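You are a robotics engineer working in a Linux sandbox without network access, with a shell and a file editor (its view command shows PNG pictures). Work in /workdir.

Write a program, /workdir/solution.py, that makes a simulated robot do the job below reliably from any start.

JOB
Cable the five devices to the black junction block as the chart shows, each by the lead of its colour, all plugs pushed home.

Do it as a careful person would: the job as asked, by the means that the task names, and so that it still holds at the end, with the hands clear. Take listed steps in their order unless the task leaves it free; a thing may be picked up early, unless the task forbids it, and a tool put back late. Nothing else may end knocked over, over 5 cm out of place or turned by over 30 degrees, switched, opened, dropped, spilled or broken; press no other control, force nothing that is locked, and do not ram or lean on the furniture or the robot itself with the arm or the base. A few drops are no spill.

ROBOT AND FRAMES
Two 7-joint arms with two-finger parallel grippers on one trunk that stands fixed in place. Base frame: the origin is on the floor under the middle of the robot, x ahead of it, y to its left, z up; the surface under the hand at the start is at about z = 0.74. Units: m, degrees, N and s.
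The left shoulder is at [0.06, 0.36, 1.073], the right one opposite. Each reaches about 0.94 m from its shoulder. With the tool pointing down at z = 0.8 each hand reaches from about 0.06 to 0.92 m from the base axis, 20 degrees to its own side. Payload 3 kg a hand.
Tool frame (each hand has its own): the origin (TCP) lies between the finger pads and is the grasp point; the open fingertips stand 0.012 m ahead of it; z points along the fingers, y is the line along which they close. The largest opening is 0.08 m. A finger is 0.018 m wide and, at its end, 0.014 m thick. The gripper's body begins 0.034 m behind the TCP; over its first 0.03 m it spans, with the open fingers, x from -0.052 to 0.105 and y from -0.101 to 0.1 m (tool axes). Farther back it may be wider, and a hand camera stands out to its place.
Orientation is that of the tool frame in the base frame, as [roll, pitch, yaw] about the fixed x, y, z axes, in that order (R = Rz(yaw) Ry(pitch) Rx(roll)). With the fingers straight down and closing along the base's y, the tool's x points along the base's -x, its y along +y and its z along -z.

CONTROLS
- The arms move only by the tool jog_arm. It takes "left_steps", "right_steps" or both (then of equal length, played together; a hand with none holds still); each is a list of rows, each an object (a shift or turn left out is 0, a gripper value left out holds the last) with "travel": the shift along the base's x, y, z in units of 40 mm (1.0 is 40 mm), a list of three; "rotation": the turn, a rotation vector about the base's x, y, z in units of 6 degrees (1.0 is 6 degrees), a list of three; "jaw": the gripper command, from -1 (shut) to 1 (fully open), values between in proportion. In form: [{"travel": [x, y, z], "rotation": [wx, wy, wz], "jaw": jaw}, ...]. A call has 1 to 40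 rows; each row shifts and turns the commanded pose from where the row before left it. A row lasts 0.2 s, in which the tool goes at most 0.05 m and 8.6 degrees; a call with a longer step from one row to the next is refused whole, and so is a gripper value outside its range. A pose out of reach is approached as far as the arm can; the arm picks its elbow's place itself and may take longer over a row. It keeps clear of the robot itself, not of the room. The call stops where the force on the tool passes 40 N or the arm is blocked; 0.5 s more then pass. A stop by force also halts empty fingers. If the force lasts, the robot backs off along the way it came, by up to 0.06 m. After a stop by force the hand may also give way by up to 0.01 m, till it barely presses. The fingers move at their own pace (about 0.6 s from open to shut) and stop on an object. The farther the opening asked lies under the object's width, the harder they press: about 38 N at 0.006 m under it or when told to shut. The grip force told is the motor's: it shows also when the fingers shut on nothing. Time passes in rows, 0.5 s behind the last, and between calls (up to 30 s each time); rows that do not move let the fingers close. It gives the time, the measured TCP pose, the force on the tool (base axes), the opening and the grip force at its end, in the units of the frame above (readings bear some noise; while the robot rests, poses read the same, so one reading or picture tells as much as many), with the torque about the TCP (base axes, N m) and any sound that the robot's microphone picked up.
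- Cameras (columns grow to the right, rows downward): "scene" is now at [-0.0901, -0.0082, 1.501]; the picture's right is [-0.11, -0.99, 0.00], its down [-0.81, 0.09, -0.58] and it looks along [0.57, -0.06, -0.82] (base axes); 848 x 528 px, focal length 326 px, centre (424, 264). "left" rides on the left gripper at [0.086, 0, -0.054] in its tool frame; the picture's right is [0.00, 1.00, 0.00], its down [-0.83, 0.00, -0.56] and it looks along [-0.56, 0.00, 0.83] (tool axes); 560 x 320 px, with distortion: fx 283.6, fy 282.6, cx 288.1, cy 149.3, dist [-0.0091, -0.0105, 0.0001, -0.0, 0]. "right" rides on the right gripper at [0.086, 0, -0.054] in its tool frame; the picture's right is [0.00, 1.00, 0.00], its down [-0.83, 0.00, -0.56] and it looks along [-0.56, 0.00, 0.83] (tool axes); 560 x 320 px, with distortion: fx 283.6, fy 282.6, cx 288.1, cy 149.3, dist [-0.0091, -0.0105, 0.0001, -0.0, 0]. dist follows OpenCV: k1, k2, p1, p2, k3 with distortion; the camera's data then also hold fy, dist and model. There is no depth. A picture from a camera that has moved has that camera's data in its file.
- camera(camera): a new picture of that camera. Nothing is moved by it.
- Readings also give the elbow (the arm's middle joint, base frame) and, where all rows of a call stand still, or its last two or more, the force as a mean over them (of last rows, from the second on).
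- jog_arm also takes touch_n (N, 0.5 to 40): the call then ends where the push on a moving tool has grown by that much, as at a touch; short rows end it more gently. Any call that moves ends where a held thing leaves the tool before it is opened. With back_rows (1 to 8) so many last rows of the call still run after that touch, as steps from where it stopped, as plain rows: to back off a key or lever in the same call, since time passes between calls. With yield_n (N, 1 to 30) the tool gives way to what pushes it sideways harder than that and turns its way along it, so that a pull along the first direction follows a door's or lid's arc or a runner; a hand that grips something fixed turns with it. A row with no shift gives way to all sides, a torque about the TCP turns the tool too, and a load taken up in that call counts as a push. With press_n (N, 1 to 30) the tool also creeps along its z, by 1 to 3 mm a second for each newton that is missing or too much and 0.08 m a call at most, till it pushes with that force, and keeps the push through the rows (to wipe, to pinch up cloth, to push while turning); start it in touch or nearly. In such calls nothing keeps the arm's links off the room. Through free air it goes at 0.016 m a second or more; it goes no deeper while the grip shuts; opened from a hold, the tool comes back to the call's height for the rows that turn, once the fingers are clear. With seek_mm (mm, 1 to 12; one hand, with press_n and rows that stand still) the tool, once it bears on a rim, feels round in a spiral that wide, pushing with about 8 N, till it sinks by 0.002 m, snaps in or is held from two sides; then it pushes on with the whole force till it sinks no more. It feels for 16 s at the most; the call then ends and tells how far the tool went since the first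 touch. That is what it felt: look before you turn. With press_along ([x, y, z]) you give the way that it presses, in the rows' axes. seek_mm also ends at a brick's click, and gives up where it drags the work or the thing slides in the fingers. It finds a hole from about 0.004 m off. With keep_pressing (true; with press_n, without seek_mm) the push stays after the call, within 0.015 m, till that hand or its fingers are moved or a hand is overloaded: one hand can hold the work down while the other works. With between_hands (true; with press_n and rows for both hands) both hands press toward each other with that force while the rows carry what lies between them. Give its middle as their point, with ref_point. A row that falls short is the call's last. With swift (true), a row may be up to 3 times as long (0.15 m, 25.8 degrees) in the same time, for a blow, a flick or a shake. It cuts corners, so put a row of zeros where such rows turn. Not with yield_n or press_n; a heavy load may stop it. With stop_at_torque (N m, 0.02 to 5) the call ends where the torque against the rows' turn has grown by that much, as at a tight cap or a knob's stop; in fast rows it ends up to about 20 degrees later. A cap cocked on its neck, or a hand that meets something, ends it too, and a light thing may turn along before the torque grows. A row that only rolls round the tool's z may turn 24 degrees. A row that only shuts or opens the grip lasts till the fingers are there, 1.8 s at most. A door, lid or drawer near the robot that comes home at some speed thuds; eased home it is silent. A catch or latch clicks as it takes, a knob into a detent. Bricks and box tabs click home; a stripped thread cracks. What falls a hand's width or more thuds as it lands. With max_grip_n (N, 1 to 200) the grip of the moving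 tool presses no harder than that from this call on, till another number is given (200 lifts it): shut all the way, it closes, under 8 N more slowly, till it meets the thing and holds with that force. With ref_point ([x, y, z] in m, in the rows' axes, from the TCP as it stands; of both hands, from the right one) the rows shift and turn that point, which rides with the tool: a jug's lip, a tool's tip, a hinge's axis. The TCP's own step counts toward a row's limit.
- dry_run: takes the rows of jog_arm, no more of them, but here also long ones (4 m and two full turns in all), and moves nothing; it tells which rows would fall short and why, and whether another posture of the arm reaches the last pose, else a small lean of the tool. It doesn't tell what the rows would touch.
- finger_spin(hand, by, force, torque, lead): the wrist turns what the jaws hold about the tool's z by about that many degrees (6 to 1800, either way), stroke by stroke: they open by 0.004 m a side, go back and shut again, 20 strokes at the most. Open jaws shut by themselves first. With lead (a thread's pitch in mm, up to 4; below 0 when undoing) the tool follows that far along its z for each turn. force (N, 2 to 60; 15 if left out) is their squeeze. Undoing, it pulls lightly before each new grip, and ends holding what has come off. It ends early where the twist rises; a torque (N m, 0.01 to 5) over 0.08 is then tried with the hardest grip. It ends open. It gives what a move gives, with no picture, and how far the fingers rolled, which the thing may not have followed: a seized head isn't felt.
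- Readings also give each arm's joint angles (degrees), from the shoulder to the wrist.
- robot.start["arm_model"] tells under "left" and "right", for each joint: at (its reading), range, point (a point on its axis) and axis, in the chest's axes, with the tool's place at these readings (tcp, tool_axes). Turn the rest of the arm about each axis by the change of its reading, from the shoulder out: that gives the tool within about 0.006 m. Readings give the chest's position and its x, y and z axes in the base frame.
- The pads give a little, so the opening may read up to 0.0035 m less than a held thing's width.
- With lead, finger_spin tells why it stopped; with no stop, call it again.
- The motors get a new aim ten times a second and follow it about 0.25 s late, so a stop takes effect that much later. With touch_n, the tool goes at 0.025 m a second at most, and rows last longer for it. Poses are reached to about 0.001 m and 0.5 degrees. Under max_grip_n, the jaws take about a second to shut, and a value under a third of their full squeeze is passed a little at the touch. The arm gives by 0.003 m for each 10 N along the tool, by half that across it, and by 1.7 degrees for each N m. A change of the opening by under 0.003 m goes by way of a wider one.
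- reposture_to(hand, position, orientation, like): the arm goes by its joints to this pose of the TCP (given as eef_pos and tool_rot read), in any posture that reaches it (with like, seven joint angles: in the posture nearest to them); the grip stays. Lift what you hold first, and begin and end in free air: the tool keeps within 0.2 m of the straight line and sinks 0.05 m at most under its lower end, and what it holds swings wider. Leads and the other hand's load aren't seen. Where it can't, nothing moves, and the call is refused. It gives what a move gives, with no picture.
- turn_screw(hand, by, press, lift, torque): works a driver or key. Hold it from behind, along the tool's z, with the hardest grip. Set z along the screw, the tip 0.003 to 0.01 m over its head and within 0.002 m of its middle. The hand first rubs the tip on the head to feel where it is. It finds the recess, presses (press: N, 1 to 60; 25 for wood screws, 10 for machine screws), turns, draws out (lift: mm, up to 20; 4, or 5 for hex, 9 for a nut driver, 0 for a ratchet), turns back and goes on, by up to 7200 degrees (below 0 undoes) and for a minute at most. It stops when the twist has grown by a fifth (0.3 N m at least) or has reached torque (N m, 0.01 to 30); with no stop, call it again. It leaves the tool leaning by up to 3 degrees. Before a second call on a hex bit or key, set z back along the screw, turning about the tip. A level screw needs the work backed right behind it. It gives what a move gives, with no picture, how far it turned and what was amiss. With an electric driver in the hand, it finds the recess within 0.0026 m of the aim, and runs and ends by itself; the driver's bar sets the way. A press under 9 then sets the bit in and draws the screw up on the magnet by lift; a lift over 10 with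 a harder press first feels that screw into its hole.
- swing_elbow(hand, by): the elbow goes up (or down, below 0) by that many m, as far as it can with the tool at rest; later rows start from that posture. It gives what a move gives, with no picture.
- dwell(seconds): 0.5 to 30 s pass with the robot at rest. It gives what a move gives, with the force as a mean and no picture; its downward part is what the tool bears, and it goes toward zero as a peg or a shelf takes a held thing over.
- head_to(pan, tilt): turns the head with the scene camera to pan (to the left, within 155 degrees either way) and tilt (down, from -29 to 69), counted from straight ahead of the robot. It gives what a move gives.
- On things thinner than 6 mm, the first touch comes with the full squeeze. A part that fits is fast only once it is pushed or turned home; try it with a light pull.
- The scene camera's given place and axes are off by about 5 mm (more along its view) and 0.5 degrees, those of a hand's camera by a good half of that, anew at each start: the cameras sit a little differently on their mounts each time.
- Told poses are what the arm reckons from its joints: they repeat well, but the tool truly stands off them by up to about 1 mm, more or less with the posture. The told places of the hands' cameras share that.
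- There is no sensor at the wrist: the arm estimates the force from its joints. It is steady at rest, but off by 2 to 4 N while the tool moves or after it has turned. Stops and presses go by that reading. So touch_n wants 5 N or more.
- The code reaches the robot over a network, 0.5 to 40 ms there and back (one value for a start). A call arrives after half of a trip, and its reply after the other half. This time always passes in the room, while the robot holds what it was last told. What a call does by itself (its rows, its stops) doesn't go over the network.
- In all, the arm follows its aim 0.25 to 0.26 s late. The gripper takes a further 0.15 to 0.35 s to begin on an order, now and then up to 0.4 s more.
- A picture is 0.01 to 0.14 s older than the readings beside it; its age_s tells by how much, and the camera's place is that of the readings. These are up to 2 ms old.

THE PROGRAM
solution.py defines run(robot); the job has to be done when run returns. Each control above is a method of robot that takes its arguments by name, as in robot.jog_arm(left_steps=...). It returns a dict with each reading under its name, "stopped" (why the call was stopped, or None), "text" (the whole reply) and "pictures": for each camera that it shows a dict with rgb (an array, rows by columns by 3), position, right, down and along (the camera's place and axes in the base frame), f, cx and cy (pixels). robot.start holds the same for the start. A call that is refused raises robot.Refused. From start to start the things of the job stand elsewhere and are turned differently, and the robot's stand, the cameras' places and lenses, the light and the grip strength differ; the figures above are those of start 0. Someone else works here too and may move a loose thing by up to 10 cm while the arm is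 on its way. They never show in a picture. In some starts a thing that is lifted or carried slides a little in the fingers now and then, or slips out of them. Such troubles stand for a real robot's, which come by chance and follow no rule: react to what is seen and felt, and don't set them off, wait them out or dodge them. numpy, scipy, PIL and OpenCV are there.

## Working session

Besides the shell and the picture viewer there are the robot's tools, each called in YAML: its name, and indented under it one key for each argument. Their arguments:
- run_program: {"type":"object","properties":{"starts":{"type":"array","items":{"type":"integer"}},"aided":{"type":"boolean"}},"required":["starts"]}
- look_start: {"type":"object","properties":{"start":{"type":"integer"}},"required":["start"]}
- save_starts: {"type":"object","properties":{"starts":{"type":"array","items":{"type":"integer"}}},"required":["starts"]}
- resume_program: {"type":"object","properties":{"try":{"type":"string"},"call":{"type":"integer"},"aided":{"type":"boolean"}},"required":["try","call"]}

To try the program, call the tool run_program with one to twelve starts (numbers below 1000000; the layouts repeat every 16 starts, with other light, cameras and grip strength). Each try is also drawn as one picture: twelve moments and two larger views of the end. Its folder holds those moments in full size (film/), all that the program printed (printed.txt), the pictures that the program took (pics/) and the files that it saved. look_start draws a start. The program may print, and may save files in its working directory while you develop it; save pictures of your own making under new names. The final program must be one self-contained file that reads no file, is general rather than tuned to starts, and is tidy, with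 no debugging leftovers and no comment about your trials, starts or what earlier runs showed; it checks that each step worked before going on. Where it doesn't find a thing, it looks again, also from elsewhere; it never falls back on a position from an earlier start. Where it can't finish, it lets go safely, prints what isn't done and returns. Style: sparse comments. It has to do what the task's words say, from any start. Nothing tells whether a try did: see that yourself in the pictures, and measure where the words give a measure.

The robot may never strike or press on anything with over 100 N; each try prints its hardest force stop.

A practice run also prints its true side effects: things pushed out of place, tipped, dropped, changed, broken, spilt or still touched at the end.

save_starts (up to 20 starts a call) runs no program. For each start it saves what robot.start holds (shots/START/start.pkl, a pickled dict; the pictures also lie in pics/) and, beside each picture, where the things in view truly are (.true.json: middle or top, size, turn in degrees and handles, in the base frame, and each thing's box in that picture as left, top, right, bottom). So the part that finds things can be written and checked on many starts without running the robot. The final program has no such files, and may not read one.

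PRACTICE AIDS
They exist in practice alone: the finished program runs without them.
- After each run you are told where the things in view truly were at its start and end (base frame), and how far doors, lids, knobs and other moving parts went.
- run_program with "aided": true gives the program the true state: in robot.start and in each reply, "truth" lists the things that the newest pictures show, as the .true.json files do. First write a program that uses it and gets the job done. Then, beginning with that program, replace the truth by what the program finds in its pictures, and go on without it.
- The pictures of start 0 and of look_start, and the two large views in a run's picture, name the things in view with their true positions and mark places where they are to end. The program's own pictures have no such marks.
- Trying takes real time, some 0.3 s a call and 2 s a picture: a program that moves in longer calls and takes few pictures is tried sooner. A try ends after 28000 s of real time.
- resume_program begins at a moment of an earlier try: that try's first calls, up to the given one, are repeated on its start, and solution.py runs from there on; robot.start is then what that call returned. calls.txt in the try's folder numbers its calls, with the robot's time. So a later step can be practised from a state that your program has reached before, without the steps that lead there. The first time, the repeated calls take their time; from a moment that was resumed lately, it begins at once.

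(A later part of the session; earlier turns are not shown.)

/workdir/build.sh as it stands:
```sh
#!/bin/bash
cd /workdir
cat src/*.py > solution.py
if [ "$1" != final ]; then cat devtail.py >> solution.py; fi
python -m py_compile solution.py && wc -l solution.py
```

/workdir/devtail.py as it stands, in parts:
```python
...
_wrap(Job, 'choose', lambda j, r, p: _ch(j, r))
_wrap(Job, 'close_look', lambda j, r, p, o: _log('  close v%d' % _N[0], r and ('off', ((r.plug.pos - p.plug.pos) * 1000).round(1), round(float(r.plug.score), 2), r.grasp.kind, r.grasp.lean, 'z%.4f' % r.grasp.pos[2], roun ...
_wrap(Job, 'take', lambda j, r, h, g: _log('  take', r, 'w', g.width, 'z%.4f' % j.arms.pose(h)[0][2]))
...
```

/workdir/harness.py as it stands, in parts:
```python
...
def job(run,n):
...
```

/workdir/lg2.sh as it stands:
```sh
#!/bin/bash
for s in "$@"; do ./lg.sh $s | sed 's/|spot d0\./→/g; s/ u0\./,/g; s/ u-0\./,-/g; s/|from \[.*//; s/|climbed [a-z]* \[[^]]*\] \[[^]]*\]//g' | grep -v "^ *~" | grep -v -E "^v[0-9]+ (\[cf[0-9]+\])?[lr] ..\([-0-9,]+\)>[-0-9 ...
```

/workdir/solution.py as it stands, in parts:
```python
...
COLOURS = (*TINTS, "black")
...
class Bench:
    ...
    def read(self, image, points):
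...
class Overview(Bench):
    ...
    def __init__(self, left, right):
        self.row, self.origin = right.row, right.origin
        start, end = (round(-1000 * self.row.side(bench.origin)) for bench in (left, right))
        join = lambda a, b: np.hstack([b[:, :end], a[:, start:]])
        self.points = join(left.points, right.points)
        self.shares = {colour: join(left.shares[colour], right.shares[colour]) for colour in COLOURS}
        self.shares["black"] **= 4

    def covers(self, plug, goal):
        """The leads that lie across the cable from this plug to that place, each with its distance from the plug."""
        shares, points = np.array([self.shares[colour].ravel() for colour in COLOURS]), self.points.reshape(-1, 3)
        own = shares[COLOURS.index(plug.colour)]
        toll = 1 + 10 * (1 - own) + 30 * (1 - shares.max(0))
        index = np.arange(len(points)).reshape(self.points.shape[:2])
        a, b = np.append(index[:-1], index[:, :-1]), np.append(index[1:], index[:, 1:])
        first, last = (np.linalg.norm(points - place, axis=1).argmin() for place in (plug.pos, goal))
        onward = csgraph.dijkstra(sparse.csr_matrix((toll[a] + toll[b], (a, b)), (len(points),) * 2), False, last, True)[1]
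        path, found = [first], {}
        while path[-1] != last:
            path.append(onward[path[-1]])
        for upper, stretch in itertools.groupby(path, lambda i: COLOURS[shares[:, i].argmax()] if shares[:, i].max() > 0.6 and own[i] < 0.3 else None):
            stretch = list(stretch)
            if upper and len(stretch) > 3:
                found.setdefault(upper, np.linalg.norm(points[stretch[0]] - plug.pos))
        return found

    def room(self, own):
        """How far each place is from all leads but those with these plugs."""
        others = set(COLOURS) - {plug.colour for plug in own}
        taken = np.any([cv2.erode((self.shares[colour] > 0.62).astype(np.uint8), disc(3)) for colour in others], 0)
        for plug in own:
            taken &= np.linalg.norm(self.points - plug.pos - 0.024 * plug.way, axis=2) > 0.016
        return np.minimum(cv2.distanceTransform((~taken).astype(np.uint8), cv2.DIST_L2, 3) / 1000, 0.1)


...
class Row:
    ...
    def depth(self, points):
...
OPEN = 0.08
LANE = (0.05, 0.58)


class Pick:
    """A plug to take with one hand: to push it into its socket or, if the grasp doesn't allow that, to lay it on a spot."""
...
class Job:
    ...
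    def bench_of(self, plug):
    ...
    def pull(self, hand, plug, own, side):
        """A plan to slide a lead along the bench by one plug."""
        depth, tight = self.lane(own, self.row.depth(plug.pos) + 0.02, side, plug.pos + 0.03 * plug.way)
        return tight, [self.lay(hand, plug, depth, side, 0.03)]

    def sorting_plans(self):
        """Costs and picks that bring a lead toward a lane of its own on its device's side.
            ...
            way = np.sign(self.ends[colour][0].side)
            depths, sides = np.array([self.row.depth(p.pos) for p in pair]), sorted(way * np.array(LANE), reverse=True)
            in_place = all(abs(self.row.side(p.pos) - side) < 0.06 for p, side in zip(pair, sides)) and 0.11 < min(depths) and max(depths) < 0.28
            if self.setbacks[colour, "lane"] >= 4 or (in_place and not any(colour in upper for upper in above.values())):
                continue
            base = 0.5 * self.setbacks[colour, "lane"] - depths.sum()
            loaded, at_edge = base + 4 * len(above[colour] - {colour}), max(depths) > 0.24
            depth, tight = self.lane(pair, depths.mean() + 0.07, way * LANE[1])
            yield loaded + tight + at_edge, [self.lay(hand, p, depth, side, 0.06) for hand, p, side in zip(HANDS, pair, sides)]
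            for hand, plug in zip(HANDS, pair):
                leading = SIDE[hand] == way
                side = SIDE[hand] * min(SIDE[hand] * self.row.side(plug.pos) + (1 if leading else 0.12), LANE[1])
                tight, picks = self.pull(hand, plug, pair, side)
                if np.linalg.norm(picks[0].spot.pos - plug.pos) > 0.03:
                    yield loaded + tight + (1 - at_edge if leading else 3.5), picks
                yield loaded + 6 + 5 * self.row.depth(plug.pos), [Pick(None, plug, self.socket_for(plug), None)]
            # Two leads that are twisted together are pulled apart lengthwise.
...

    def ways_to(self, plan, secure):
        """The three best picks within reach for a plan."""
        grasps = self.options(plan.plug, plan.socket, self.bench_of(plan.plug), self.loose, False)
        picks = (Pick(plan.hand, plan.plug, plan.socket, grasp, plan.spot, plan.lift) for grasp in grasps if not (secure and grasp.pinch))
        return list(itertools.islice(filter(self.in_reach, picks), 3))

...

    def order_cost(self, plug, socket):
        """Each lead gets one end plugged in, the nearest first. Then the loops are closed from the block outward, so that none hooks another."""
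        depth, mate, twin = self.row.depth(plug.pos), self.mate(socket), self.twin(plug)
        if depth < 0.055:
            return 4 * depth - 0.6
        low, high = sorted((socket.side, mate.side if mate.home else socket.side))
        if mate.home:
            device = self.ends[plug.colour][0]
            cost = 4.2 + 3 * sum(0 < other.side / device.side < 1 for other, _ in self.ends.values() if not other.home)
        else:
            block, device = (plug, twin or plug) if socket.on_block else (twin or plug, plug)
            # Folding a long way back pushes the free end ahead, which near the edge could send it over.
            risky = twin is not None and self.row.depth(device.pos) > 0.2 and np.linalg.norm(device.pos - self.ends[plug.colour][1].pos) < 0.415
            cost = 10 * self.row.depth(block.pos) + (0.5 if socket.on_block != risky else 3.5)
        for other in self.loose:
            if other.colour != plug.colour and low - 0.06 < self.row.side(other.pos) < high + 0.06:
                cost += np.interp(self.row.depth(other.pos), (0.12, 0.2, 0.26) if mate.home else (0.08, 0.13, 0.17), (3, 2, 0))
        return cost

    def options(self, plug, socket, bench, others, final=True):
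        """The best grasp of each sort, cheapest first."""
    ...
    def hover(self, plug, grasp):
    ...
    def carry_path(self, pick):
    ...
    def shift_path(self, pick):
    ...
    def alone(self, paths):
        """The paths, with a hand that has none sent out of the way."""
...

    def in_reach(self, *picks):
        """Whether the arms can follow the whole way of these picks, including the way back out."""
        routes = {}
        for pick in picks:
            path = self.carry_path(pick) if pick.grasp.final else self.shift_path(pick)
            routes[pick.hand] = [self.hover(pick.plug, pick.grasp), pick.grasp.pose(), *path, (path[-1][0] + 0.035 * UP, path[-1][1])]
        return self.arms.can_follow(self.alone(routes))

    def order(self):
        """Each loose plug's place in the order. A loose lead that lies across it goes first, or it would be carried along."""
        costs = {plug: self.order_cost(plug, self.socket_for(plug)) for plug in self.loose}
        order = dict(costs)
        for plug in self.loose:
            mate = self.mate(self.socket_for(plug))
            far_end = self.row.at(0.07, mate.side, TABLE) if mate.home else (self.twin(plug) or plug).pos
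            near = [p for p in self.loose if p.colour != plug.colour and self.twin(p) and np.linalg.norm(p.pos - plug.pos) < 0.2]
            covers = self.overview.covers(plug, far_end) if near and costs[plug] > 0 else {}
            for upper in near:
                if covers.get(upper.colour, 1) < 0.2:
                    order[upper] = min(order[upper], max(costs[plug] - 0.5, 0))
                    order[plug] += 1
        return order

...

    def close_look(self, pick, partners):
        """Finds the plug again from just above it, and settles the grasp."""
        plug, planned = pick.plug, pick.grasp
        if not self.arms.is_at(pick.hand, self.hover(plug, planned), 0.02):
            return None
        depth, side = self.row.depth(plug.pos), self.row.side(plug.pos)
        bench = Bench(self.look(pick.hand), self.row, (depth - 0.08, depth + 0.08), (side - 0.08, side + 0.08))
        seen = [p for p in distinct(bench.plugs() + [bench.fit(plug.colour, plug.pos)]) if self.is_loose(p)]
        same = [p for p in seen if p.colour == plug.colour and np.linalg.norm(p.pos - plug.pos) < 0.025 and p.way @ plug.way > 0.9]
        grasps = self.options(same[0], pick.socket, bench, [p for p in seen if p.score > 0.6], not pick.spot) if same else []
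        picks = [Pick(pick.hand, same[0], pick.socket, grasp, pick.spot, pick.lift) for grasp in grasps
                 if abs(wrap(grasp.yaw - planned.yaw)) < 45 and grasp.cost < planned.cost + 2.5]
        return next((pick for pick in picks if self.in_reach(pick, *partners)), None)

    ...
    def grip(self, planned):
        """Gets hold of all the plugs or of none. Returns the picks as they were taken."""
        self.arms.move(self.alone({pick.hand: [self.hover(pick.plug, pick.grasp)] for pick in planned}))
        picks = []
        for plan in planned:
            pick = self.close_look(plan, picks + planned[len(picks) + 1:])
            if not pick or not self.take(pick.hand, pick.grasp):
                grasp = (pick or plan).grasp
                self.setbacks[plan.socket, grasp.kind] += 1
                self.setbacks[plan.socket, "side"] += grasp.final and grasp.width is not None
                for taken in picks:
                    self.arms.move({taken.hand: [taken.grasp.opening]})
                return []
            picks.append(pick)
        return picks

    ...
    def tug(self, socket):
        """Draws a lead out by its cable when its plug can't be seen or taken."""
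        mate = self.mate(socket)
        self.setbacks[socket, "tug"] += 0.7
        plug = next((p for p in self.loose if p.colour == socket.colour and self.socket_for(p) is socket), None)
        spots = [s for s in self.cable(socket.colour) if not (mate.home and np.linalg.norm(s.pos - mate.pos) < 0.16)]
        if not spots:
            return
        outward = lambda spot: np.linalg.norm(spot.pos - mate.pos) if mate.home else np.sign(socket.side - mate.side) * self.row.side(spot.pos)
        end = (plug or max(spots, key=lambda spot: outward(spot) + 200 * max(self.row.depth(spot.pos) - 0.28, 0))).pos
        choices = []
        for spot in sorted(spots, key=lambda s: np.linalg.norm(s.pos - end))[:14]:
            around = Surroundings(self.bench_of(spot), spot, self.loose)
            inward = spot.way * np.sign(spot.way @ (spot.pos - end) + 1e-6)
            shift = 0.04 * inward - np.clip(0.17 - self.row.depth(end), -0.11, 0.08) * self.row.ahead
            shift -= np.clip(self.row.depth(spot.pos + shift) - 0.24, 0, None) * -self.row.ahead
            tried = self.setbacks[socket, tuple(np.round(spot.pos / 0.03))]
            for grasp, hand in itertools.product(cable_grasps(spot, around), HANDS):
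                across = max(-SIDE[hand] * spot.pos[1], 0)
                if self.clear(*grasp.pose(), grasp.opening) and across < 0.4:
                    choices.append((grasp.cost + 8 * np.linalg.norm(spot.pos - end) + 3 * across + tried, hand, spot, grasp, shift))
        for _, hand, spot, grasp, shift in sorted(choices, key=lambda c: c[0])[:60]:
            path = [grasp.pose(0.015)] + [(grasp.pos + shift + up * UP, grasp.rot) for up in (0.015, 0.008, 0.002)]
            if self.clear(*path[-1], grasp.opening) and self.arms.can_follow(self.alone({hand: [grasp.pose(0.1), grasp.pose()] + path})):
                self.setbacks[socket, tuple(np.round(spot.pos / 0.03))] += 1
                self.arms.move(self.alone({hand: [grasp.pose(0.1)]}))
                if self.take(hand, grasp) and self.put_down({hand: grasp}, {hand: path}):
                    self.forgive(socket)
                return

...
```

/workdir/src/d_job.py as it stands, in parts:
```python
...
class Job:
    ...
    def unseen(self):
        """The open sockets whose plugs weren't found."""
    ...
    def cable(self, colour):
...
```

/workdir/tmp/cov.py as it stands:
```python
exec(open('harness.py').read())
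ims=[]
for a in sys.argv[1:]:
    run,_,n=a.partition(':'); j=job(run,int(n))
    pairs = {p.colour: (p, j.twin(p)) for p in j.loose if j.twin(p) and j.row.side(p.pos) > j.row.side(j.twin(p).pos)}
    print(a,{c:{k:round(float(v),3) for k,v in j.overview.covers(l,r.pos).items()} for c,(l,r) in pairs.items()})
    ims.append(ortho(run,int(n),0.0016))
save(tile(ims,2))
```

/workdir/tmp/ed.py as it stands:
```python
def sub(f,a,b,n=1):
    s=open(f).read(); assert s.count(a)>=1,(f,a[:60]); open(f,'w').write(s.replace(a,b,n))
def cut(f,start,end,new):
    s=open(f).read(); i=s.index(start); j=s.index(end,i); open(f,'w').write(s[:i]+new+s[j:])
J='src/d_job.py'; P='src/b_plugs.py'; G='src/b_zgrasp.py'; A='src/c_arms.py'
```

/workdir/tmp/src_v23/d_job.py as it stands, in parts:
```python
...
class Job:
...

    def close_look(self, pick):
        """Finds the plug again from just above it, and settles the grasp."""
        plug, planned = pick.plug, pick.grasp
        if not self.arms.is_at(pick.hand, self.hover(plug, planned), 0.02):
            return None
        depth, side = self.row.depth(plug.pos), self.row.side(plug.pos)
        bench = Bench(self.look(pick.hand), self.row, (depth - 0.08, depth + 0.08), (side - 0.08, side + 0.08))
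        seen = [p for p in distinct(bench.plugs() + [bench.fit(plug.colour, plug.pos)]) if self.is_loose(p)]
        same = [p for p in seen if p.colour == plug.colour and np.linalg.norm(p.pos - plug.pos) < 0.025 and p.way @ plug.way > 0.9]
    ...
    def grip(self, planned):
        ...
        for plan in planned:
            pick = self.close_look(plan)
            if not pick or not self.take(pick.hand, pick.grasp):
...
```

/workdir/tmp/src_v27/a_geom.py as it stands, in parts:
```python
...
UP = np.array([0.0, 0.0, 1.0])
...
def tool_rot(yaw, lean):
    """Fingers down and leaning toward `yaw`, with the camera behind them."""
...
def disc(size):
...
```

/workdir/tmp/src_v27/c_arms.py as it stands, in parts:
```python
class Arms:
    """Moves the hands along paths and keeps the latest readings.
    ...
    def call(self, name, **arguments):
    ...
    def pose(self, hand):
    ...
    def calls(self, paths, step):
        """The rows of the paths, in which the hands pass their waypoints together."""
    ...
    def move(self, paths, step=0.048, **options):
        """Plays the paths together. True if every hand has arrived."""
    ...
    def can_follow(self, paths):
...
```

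View /workdir/tmp/a.png

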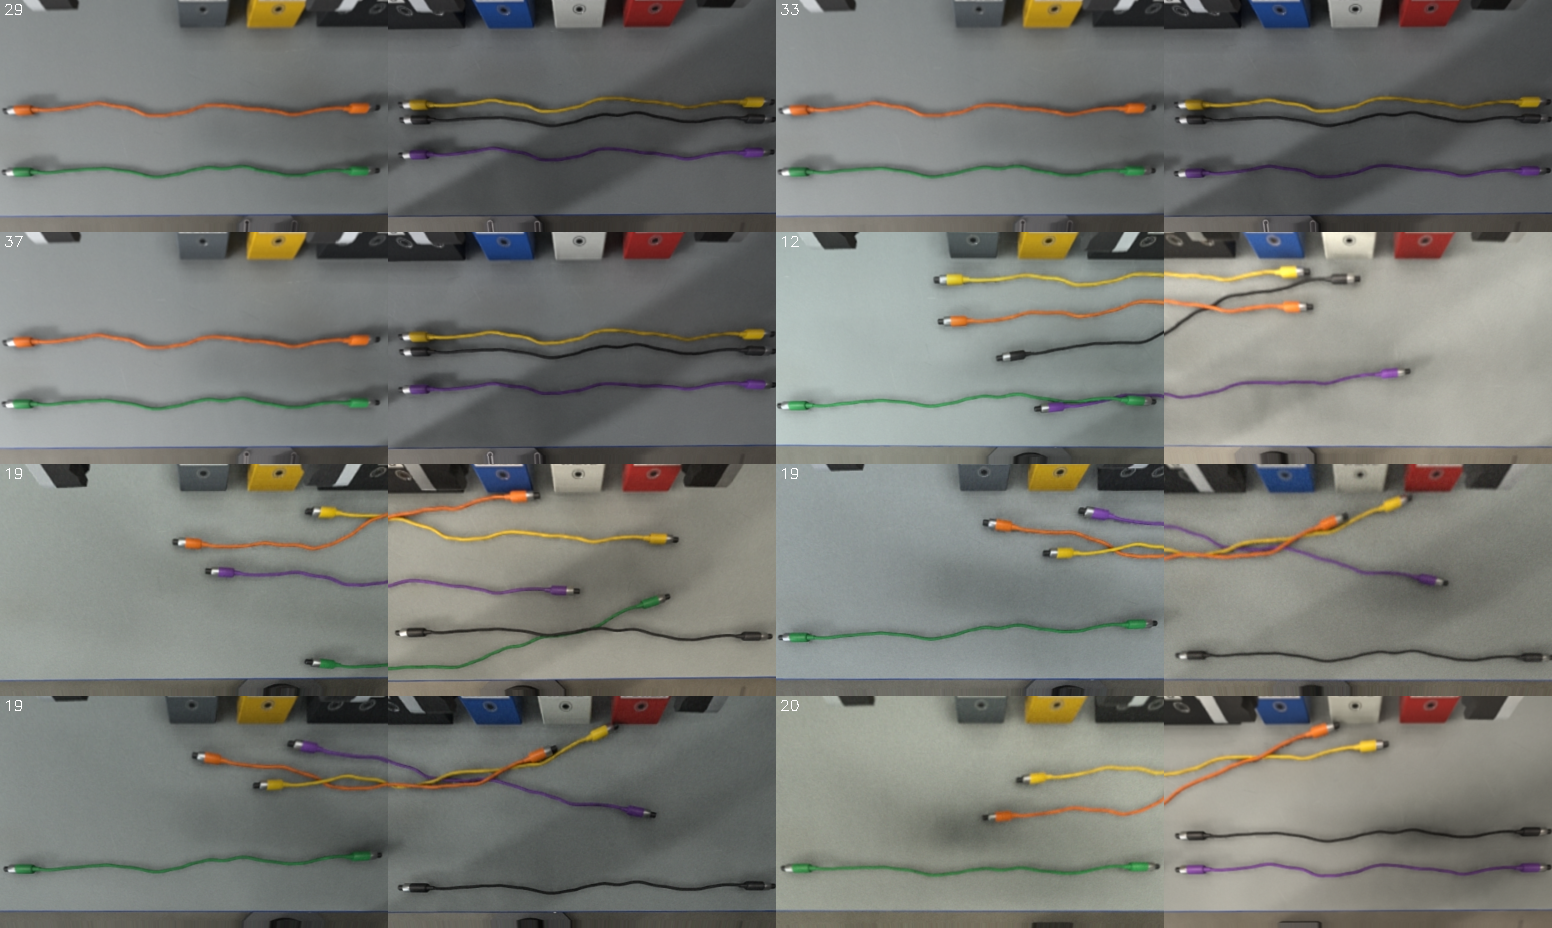

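```bash
cd /workdir; python - <<'E'
exec(open('tmp/ed.py').read())
cut(P,'        self.points = join(left.points','    def covers(self','''        self.points, self.shares, self.solid = join(left.points, right.points), {}, {}
        for colour in COLOURS:
            self.shares[colour] = join(left.shares[colour], right.shares[colour]) ** (4 if colour == "black" else 1)
            labels = cv2.connectedComponents((self.shares[colour] > 0.6).astype(np.uint8))[1]
            self.solid[colour] = (labels > 0) & (np.bincount(labels.ravel()) > 150)[labels]

''')
cut(P,'        shares, points = np.array(','        index = np.arange','''        points, own = self.points.reshape(-1, 3), self.shares[plug.colour].ravel()
        toll = 1 + 10 * (1 - own) + 30 * (1 - np.max(list(self.shares.values()), 0).ravel())
''')
sub(P,'''        for upper, stretch in itertools.groupby(path, lambda i: COLOURS[shares[:, i].argmax()] if shares[:, i].max() > 0.6 and own[i] < 0.3 else None):
''','''        on_top = lambda i: next((colour for colour in COLOURS if self.solid[colour].flat[i] and own[i] < 0.3), None)
        for upper, stretch in itertools.groupby(path, on_top):
''')
sub(P,'cv2.erode((self.shares[colour] > 0.62).astype(np.uint8), disc(3))','cv2.erode(self.solid[colour].astype(np.uint8), disc(3))')
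cut(J,'    def ways_to(self','    def order_cost(self','''    def with_grasp(self, plan, carried):
        """The plan with the best grasp within reach. A pinched plug may drop out when it is carried, so not near the edge."""
        grasps = self.options(plan.plug, plan.socket, self.bench_of(plan.plug), self.loose, False)
        grasps = [grasp for grasp in grasps if not (grasp.pinch and carried and self.row.depth(plan.plug.pos) > 0.2)]
        return next(filter(self.in_reach, (Pick(plan.hand, plan.plug, plan.socket, grasp, plan.spot, plan.lift) for grasp in grasps)), None)

    def choose_lead(self):
        """The next picks in sorting the leads, the harder grasp first, or None when that is done."""
        for _, plans in sorted(self.sorting_plans(), key=lambda choice: choice[0]):
            picks = [self.with_grasp(plan, plan.lift == CARRY) if plan.hand else plan for plan in plans]
            if all(picks):
                for colour in {pick.plug.colour for pick in picks}:
                    self.setbacks[colour, "lane"] += 0.5
                return sorted(picks, key=lambda pick: -pick.grasp.cost if pick.grasp else 0)
        return None

''')
sub(J,'LANE = (0.05, 0.58)\n','LANE = (0.05, 0.58)\nSLIDE, CARRY = 0.03, 0.06\n')
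sub(J,'depth, side, 0.03)]','depth, side, SLIDE)]')
sub(J,'depth, side, 0.06) for','depth, side, CARRY) for')
cut(J,'    def in_reach(self','    def order(self','''    def in_reach(self, pick, first=0, last=None):
        """Whether the arm can follow this pick's way from above the plug to the way back out, or a part of that."""
        path = self.carry_path(pick) if pick.grasp.final else self.shift_path(pick)
        route = [self.hover(pick.plug, pick.grasp), pick.grasp.pose(), *path, (path[-1][0] + 0.035 * UP, path[-1][1])]
        return self.arms.can_follow({pick.hand: route[first:last]})

''')
sub(J,'def close_look(self, pick, partners):','def close_look(self, pick, paired):')
sub(J,'''        return next((pick for pick in picks if self.in_reach(pick, *partners)), None)''','''        # A dry run takes the other hand to stay where it is, so only the start of a joint move can be checked now.
        return next((pick for pick in picks if self.in_reach(pick, 1, 3 if paired else None)), None)''')
sub(J,'self.close_look(plan, picks + planned[len(picks) + 1:])','self.close_look(plan, len(planned) > 1)')
sub(J,'self.arms.can_follow(self.alone({hand: [grasp.pose(0.1), grasp.pose()] + path}))','self.arms.can_follow({hand: [grasp.pose(0.1), grasp.pose()] + path})')
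E
./build.sh; python tmp/cov.py 027_start34:29 027_start34:33 027_start34:37 027_start40:12 027_start41:19 026_start35:19 027_start51:19 027_start44:20 026_start33:9 027_start42:9 027_start47:9 027_start46:9; python tmp/plans.py | cut -c1-150
cat > tmp/exp_dry.py <<'E'


def run(robot):
    arms = Arms(robot)
    print(arms.move({'right': [(np.array([0.42, -0.1, 0.9]), tool_rot(0, 0))]}))
    L = [(np.array([0.42, 0.3, 0.9]), tool_rot(0, 0)), (np.array([0.42, 0.3, 0.91]), tool_rot(0, 0)), (np.array([0.42, -0.05, 0.9]), tool_rot(0, 0))]
    R = [(np.array([0.42, -0.6, 1.0]), tool_rot(0, 0))]
    for p in ({'left': L}, {'left': L, 'right': R}):
        print(arms.call('dry_run', **arms.calls(p, 0.5)[0])['text'][:300])
    arms.move({'left': [(np.array([0.42, 0.1, 0.9]), tool_rot(0, 0))], 'right': [(np.array([0.42, -0.3, 0.9]), tool_rot(0, 0))]})
    R = [(np.array([0.42, -0.3, 0.9]), tool_rot(0, 0)), (np.array([0.42, -0.3, 0.91]), tool_rot(0, 0)), (np.array([0.42, 0.05, 0.9]), tool_rot(0, 0))]
    L = [(np.array([0.42, 0.6, 1.0]), tool_rot(0, 0))]
    for p in ({'right': R}, {'left': L, 'right': R}):
        print(arms.call('dry_run', **arms.calls(p, 0.5)[0])['text'][:300])
    for p in ({'left': [(np.array([0.42, 0.3, 0.9]), tool_rot(0, 0)), (np.array([0.42, -0.05, 0.9]), tool_rot(0, 0))], 'right': [(np.array([0.42, -0.3, 0.9]), tool_rot(0, 0)), (np.array([0.42, -0.12, 0.9]), tool_rot(0, 0))]},):
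        print('meet', arms.call('dry_run', **arms.calls(p, 0.5)[0])['text'][:300])
E
cat src/a_geom.py src/c_arms.py tmp/exp_dry.py > solution.py
```

```text
1369 solution.py
027_start34:29 {'orange': {}, 'yellow': {}, 'green': {}, 'purple': {}, 'black': {}}
027_start34:33 {'orange': {}, 'yellow': {}, 'green': {}, 'purple': {}, 'black': {}}
027_start34:37 {'orange': {}, 'yellow': {}, 'green': {}, 'purple': {}, 'black': {}}
027_start40:12 {'orange': {}, 'yellow': {}, 'green': {}, 'purple': {'green': 0.08}, 'black': {'orange': 0.308}}
027_start41:19 {'orange': {}, 'yellow': {'orange': 0.082}, 'green': {'black': 0.351}, 'purple': {}, 'black': {}}
026_start35:19 {'orange': {'yellow': 0.177}, 'yellow': {'orange': 0.184, 'purple': 0.277}, 'green': {}, 'purple': {'yellow': 0.206, 'orange': 0.294}, 'black': {}}
027_start51:19 {'orange': {'yellow': 0.176}, 'yellow': {'orange': 0.178}, 'green': {}, 'purple': {'yellow': 0.208, 'orange': 0.289}, 'black': {}}
027_start44:20 {'orange': {}, 'yellow': {'orange': 0.347}, 'green': {}, 'purple': {}, 'black': {}}
026_start33:9 {'orange': {'yellow': 0.116}, 'yellow': {'orange': 0.117}, 'green': {}, 'purple': {}, 'black': {}}
027_start42:9 {'orange': {}, 'green': {}, 'purple': {}, 'black': {}}
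027_start47:9 {'orange': {}, 'yellow': {}, 'green': {}, 'purple': {}, 'black': {}}
027_start46:9 {'orange': {}, 'yellow': {}, 'green': {}, 'purple': {'orange': 0.254}, 'black': {}}
024_start16 L0 1.0s -0.5 l.gr>235,580 | -0.4 l.pu>170,-50+r.pu>170,-580 | -0.3 l.or>130,580+r.or>130,50 | -0.1 l.bl>205,-50+r.bl>205,-580 | 0.1 l.ye>1
024_start1 L1 1.2s -0.5 l.gr>235,580 | -0.4 l.bl>230,-50+r.bl>230,-580 | -0.4 l.pu>140,-50+r.pu>140,-580 | 0.4 l.or>125,580+r.ye>125,-580 | 0.5 l.gr>2
023_start18 L2 1.0s -0.5 l.gr>235,580 | -0.3 l.pu>175,-50+r.pu>175,-580 | -0.2 l.bl>135,-50+r.bl>135,-580 | 0.1 l.ye>140,-50+r.ye>140,-580 | 0.5 l.gr>
024_start3 L3 1.2s -0.4 l.bl>260,-50+r.bl>260,-580 | 0.2 l.gr>260,580 | 0.4 l.or>125,580+r.ye>125,-580 | 0.6 l.gr>150,580+r.gr>150,50 | 1.4 l.ye>125,5
024_start20 L4 0.9s -0.5 l.gr>235,580 | -0.4 l.bl>220,-50+r.bl>220,-580 | -0.2 l.pu>140,-50+r.pu>140,-580 | 0.5 l.gr>245,580+r.gr>245,50 | 0.6 r.bl>22
024_start21 L5 1.0s -0.6 l.gr>235,580 | -0.4 l.bl>230,-50+r.bl>230,-580 | -0.2 l.pu>245,-50+r.pu>245,-580 | 0.5 l.gr>260,580+r.gr>260,50 | 0.6 r.bl>23
023_start22 L6 1.0s -0.5 l.bl>260,-50+r.bl>260,-580 | 0.5 r.bl>235,-580 | 0.9 r.pu>125,-580 | 1.1 l.ye>155,-50+r.ye>155,-580 | 1.2 r.ye>125,-580
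024_start23 L7 0.9s -0.5 l.gr>235,580 | -0.4 l.bl>220,-50+r.bl>220,-580 | -0.3 l.pu>165,-50+r.pu>165,-580 | -0.2 l.or>125,580+r.or>125,50 | 0.5 l.gr>2
024_start24 L8 0.9s -0.5 l.gr>235,580 | -0.4 l.pu>185,-50+r.pu>185,-580 | -0.2 l.or>190,580+r.or>190,50 | -0.1 l.ye>145,-50+r.ye>145,-580 | 0.5 l.gr>1
023_start25 L9 0.9s -0.5 r.bl>235,-580 | -0.3 l.pu>155,-50+r.pu>155,-580 | -0.1 l.or>195,580+r.or>195,50 | 0.7 r.pu>145,-580 | 0.8 l.bl>185,-50+r.bl>1
024_start26 L10 1.0s -0.5 l.gr>235,580 | -0.4 l.pu>200,-50+r.pu>200,-580 | -0.3 l.bl>125,-50+r.bl>125,-580 | -0.1 l.or>205,580+r.or>205,50 | 0.5 l.gr>
024_start27 L11 1.0s -0.5 l.gr>235,580 | -0.4 l.bl>200,-50+r.bl>200,-580 | 0.2 l.or>190,580+r.or>190,50 | 0.5 l.gr>260,580+r.gr>260,50 | 0.6 r.bl>160,
023_start28 L12 0.9s -0.5 l.gr>235,580 | -0.2 l.or>150,580+r.or>150,50 | 0.2 l.pu>220,-50+r.pu>220,-580 | 0.5 l.gr>260,580+r.gr>260,50 | 0.6 r.pu>145,
024_start29 L13 1.0s -0.5 l.gr>235,580 | -0.3 l.bl>190,-50+r.bl>190,-580 | -0.3 l.or>145,580+r.or>145,50 | -0.1 l.ye>210,-50+r.ye>210,-580 | 0.5 l.gr>
024_start30 L14 0.9s -0.5 l.gr>235,580 | -0.4 l.bl>215,-50+r.bl>215,-580 | -0.3 l.ye>145,-50+r.ye>145,-580 | -0.1 l.or>220,580+r.or>220,50 | 0.5 l.gr>
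024_start31 L15 0.9s -0.5 l.gr>235,580 | -0.4 l.bl>220,-50+r.bl>220,-580 | -0.3 l.or>150,580+r.or>150,50 | -0.1 l.pu>170,-50+r.pu>170,-580 | -0.1 l.ye
```

resume_program:
  try: "027_start44"
  call: 1

```text
start 44: the program ran to its end; ended at 9 s after 7 calls; force stops 0; side effects: none; picture: runs/028_start44/film.png
truly, at the start (base frame, m): orange lead middle [0.551, 0.056, 0.744]; orange plug middle [0.503, 0.319, 0.747], turned -176.0 degrees; orange plug middle [0.642, -0.199, 0.747], turned -163.0 degrees; green lead middle [0.41, -0.088, 0.743]; green plug middle [0.404, 0.184, 0.747], turned -179.0 degrees; green plug middle [0.416, -0.36, 0.747], turned -179.0 degrees; purple lead middle [0.489, -0.131, 0.745]; purple plug middle [0.426, 0.133, 0.748], turned -162.0 degrees; purple plug middle [0.529, -0.4, 0.747], turned -176.0 degrees; yellow lead middle [0.59, -0.005, 0.743]; yellow plug middle [0.563, 0.265, 0.747], turned -174.0 degrees; yellow plug middle [0.616, -0.276, 0.747], turned -174.0 degrees; black lead middle [0.466, -0.041, 0.743]; black plug middle [0.44, 0.23, 0.747], turned -174.0 degrees; black plug middle [0.493, -0.312, 0.747], turned -174.0 degrees
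truly, at the end (base frame, m): orange lead middle [0.551, 0.056, 0.744]; orange plug middle [0.503, 0.319, 0.747], turned -176.0 degrees; orange plug middle [0.642, -0.199, 0.747], turned -163.0 degrees; green lead middle [0.41, -0.088, 0.743]; green plug middle [0.404, 0.184, 0.747], turned -179.0 degrees; green plug middle [0.416, -0.36, 0.747], turned -179.0 degrees; purple lead middle [0.489, -0.131, 0.745]; purple plug middle [0.426, 0.133, 0.748], turned -162.0 degrees; purple plug middle [0.529, -0.4, 0.747], turned -176.0 degrees; yellow lead middle [0.59, -0.005, 0.743]; yellow plug middle [0.563, 0.265, 0.747], turned -174.0 degrees; yellow plug middle [0.616, -0.276, 0.747], turned -174.0 degrees; black lead middle [0.466, -0.041, 0.743]; black plug middle [0.44, 0.23, 0.747], turned -174.0 degrees; black plug middle [0.493, -0.312, 0.747], turned -174.0 degrees
True
left hand would fall short: row 3 (row 3: the arm would meet the other arm; short by 0.042 m and 0.0 degrees; no clear posture reaches the last pose from here; it does with the tool turned by [-21.0, 21.0, 0.0] degrees about the base axes)
every row is in reach
right hand would fall short: row 3 (row 3: the arm would meet the other arm; short by 0.042 m and 0.0 degrees; no clear posture reaches the last pose from here; it does with the tool turned by [15.0, 0.0, 0.0] degrees about the base axes)
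every row is in reach
meet every row is in reach
```

```bash
cd /workdir; python - <<'E'
exec(open('tmp/ed.py').read())
cut(J,'    def in_reach(self','    def order(self','''    def in_reach(self, pick, hovering=False):
        """Whether the arm can follow the whole way of this pick, including the way back out."""
        path = self.carry_path(pick) if pick.grasp.final else self.shift_path(pick)
        route = [self.hover(pick.plug, pick.grasp), pick.grasp.pose(), *path, (path[-1][0] + 0.035 * UP, path[-1][1])]
        return self.arms.can_follow(self.alone({pick.hand: route[hovering:]}))

''')
sub(J,'def close_look(self, pick, paired):','def close_look(self, pick):')
sub(J,'''        # A dry run takes the other hand to stay where it is, so only the start of a joint move can be checked now.
        return next((pick for pick in picks if self.in_reach(pick, 1, 3 if paired else None)), None)''','''        return next((pick for pick in picks if self.in_reach(pick, hovering=True)), None)''')
sub(J,'self.close_look(plan, len(planned) > 1)','self.close_look(plan)')
sub(J,'self.arms.can_follow({hand: [grasp.pose(0.1), grasp.pose()] + path})','self.arms.can_follow(self.alone({hand: [grasp.pose(0.1), grasp.pose()] + path}))')
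sub('devtail.py',"'close_look', lambda j, r, p, o:","'close_look', lambda j, r, p:")
E
./build.sh; rm -rf tmp/src_v29; cp -r src tmp/src_v29; cat > tmp/resc.py <<'E'
exec(open('harness.py').read())
for run,ns in (('024_start3',(37,41,44,47)),):
    ns=[n for n in sorted(int(f[-7:-4]) for f in glob.glob(f'runs/{run}/state*.pkl')) if 33<=n<=60]
    for n in ns:
        j=job(run,n); print(n,[(s.colour,round(s.side,2),max([round(float(j.row.depth(c.pos)),3) for c in j.cable(s.colour)]+[0])) for s in j.unseen()])
E
python tmp/resc.py; grep -n "camera" runs/024_start3/calls.txt | sed -n 35,38p
```

```text
1368 solution.py
33 []
37 [('yellow', np.float64(-0.3), 0.301)]
41 [('yellow', np.float64(-0.3), 0.296)]
45 [('purple', np.float64(0.09), 0.287), ('yellow', np.float64(-0.3), 0.29)]
49 [('yellow', np.float64(-0.3), 0.29)]
53 [('yellow', np.float64(-0.3), 0.304)]
57 [('yellow', np.float64(-0.3), 0.303)]
207:207 245.9 s camera
219:219 265.2 s camera
220:220 265.2 s camera
230:230 273.9 s camera
```

```bash
cd /workdir; cat > mkresume.py <<'E'
import sys,base64,subprocess
run,n=sys.argv[1],int(sys.argv[2])
subprocess.run('./build.sh',shell=True)
b=base64.b64encode(open(f'runs/{run}/state{n:03d}.pkl','rb').read()).decode()
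open('solution.py','a').write(f'''

def _ll(self):
    import base64
    def obj(cls, d):
        o = cls.__new__(cls); o.__dict__.update(d); return o
    r, self.mount, s = _pk.loads(base64.b64decode("{b}"))
    self.row = self.rough_row = obj(Row, r); self.sockets = [obj(Socket, k) for k in s]
    self.ends = {{c: sorted((s for s in self.sockets if s.colour == c), key=lambda s: s.on_block) for c in COLOURS}}
    return True
Job.learn_layout = _ll
''')
E
python mkresume.py 024_start3 37; sed -n 214,221p runs/024_start3/calls.txt
```

```text
1368 solution.py
214 257.1 s jog_arm
215 258.0 s jog_arm
216 259.1 s jog_arm
217 262.6 s jog_arm
218 265.1 s reposture_to
219 265.2 s camera
220 265.2 s camera
221 270.6 s dry_run
```

resume_program:
  try: "024_start3"
  call: 218

```text
start 3: the program ran to its end; ended at 1032 s after 452 calls; force stops 0; side effects: none; picture: runs/029_start3/film.png
truly, at the start (base frame, m): orange lead middle [0.464, 0.106, 0.745]; orange plug middle [0.498, 0.373, 0.748], turned 171.0 degrees; orange plug middle [0.5, -0.156, 0.748], turned -158.0 degrees; green lead middle [0.335, -0.075, 0.743]; green plug middle [0.313, 0.196, 0.747], turned -175.0 degrees; green plug middle [0.358, -0.346, 0.747], turned -175.0 degrees; purple lead middle [0.463, -0.046, 0.743]; purple plug middle [0.515, 0.221, 0.748], turned 169.0 degrees; purple plug middle [0.411, -0.313, 0.748], turned 168.0 degrees; yellow lead middle [0.47, 0.011, 0.745]; yellow plug middle [0.452, 0.281, 0.748], turned -179.0 degrees; yellow plug middle [0.526, -0.253, 0.748], turned -162.0 degrees; black lead middle [0.363, 0.125, 0.745]; black plug middle [0.322, 0.394, 0.747], turned -175.0 degrees; black plug middle [0.429, -0.138, 0.747], turned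 -166.0 degrees; cabling chart middle [0.813, -0.038, 0.918], turned -99.0 degrees
truly, at the end (base frame, m): orange lead middle [0.406, 0.272, 0.76]; orange plug middle [0.537, 0.4, 0.782], turned 90.0 degrees; orange plug middle [0.537, 0.146, 0.782], turned -90.0 degrees; green lead middle [0.403, 0.173, 0.762]; green plug middle [0.537, 0.29, 0.783], turned 90.0 degrees; green plug middle [0.537, 0.054, 0.782], turned -90.0 degrees; purple lead middle [0.411, 0.05, 0.76]; purple plug middle [0.537, 0.192, 0.782], turned -90.0 degrees; purple plug middle [0.537, -0.09, 0.782], turned 90.0 degrees; yellow lead middle [0.413, -0.044, 0.763]; yellow plug middle [0.537, 0.099, 0.782], turned -89.0 degrees; yellow plug middle [0.537, -0.2, 0.782], turned 90.0 degrees; black lead middle [0.417, -0.152, 0.758]; black plug middle [0.537, 0.008, 0.782], turned 90.0 degrees; black plug middle [0.537, -0.311, 0.781], turned -88.0 degrees
time 1031.6 home 10 cpu 183
```

```bash
cd /workdir; ./build.sh; W=300 ./lg2.sh 029_start3; python mont.py 029_start3
```

```text
1368 solution.py
== 029_start3
v2 N ye(-3,-303)>-303 None put |tugged yellow -0.303 
v4 N ye(-3,-303)>-303 None put |tugged yellow -0.303 
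v6 [cf1]l bl(123,-31)>-93 (ends,3,12,1.63) →140,580 r ye(271,-217)>-303 (side,171,24,1.2) →240,-580 e.88 s.73 |take False w None z0.7693 
v10 [cf2]r ye(270,-229)>-303 (ends,-89,12,1.92) →235,-580 l bl(116,-38)>-93 (side,88,4,1.3) →135,580 e.89 |move [right] {} SHORT None None [(([ 0.283, -0.129, 0.855]), ([ -9., -17., 65., 167., 28., 26., 118.]))] |move [right] {} SHORT None None [(([ 0.283, -0.129, 0.853]), ([-10., -16., 66., 167., 2
v13 [cf1]r ye(270,-229)>-303 (corners,-75,20,2.0) →235,-580 l bl(116,-38)>-93 (side,89,4,1.3) →135,580 c.86 |move [right] {} SHORT None None [(([ 0.284, -0.128, 0.857]), ([ -8., -17., 64., 167., 27., 26., 105.]))] |move [right] {} SHORT None None [(([ 0.284, -0.128, 0.855]), ([ -8., -16., 65., 167.,
v16 [cf2]r ye(270,-229)>-303 (side,1,4,2.1) →235,-580 l bl(116,-38)>-93 (side,87,4,1.3) →135,580 s.81 s.74 put 
v20 l gr(271,515)>189 (side,95,4,1.0) →235,580 s.84 put 
v23 r ye(237,-579)>-303 (side,-94,4,1.72) →235,-580 l pu(192,-7)>91 (side,116,4,1.3) →225,580 s.86 s.74 put 
v27 l pu(225,574)>91 (cable,91,4,2.9) →145,-050 r pu(186,47)>-192 (side,-83,4,1.45) →145,-580 c.82 s.84 put 
v31 r or(215,-51)>45 (cable,-85,4,3.7) →190,050 l or(196,479)>300 (side,92,4,1.0) →190,580 c.83 |take False w None z0.7619 
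v34 r or(214,-54)>45 (cable,-86,4,4.2) →190,050 l or(196,479)>300 (side,92,4,1.0) →190,580 c.84 |take False w None z0.7624 
v37 r or(215,-50)>45 (cable,-67,4,5.45) →190,050 l or(196,479)>300 (side,91,4,1.0) →190,580 c.82 |take False w None z0.7630 
v40 r or(215,-50)>45 (cable,-68,4,6.25) →190,050 l or(197,479)>300 (side,91,4,1.0) →190,580 CLOSE-NONE 
v43 [cf1]r or(214,-53)>45 (side,-106,4,6.43) →190,050 l or(197,479)>300 (side,91,4,1.0) →190,580 c.84 |take False w None z0.7628 
v46 l bl(135,581)>-93 (side,91,4,1.24) →170,-050 r bl(144,46)>-414 (side,-87,4,1.0) →170,-580 s.83 s.88 put 
v50 r or(221,-43)>45 (cable,61,4,6.6) →170,050 l or(197,479)>300 (side,91,4,1.0) →170,580 CLOSE-NONE 
v53 l or(197,478)>300 (side,91,4,1.0) →195,580 s.84 put 
v59 l bl(132,-53)>-93 (ends,-19,12,1.68) e.84 |move [left] {step: 0.03} SHORT None stopped in row 5 (left hand): the held thing left the tool; the commanded pose is now the |put False d0.148,-020 
v62 l bl(151,-44)>-93 (corners,-18,20,1.71) c.87 put 
v71 l or(211,48)>45 (ends,0,12,1.77) e.84 put 
v77 r gr(230,61)>-47 (final,-87,20,0.0) f.85 |move [right] {} SHORT None None [(([0.323, 0.163, 0.826]), ([123., 68., -70., 104., 57., 73., 119.]))] OK 
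```

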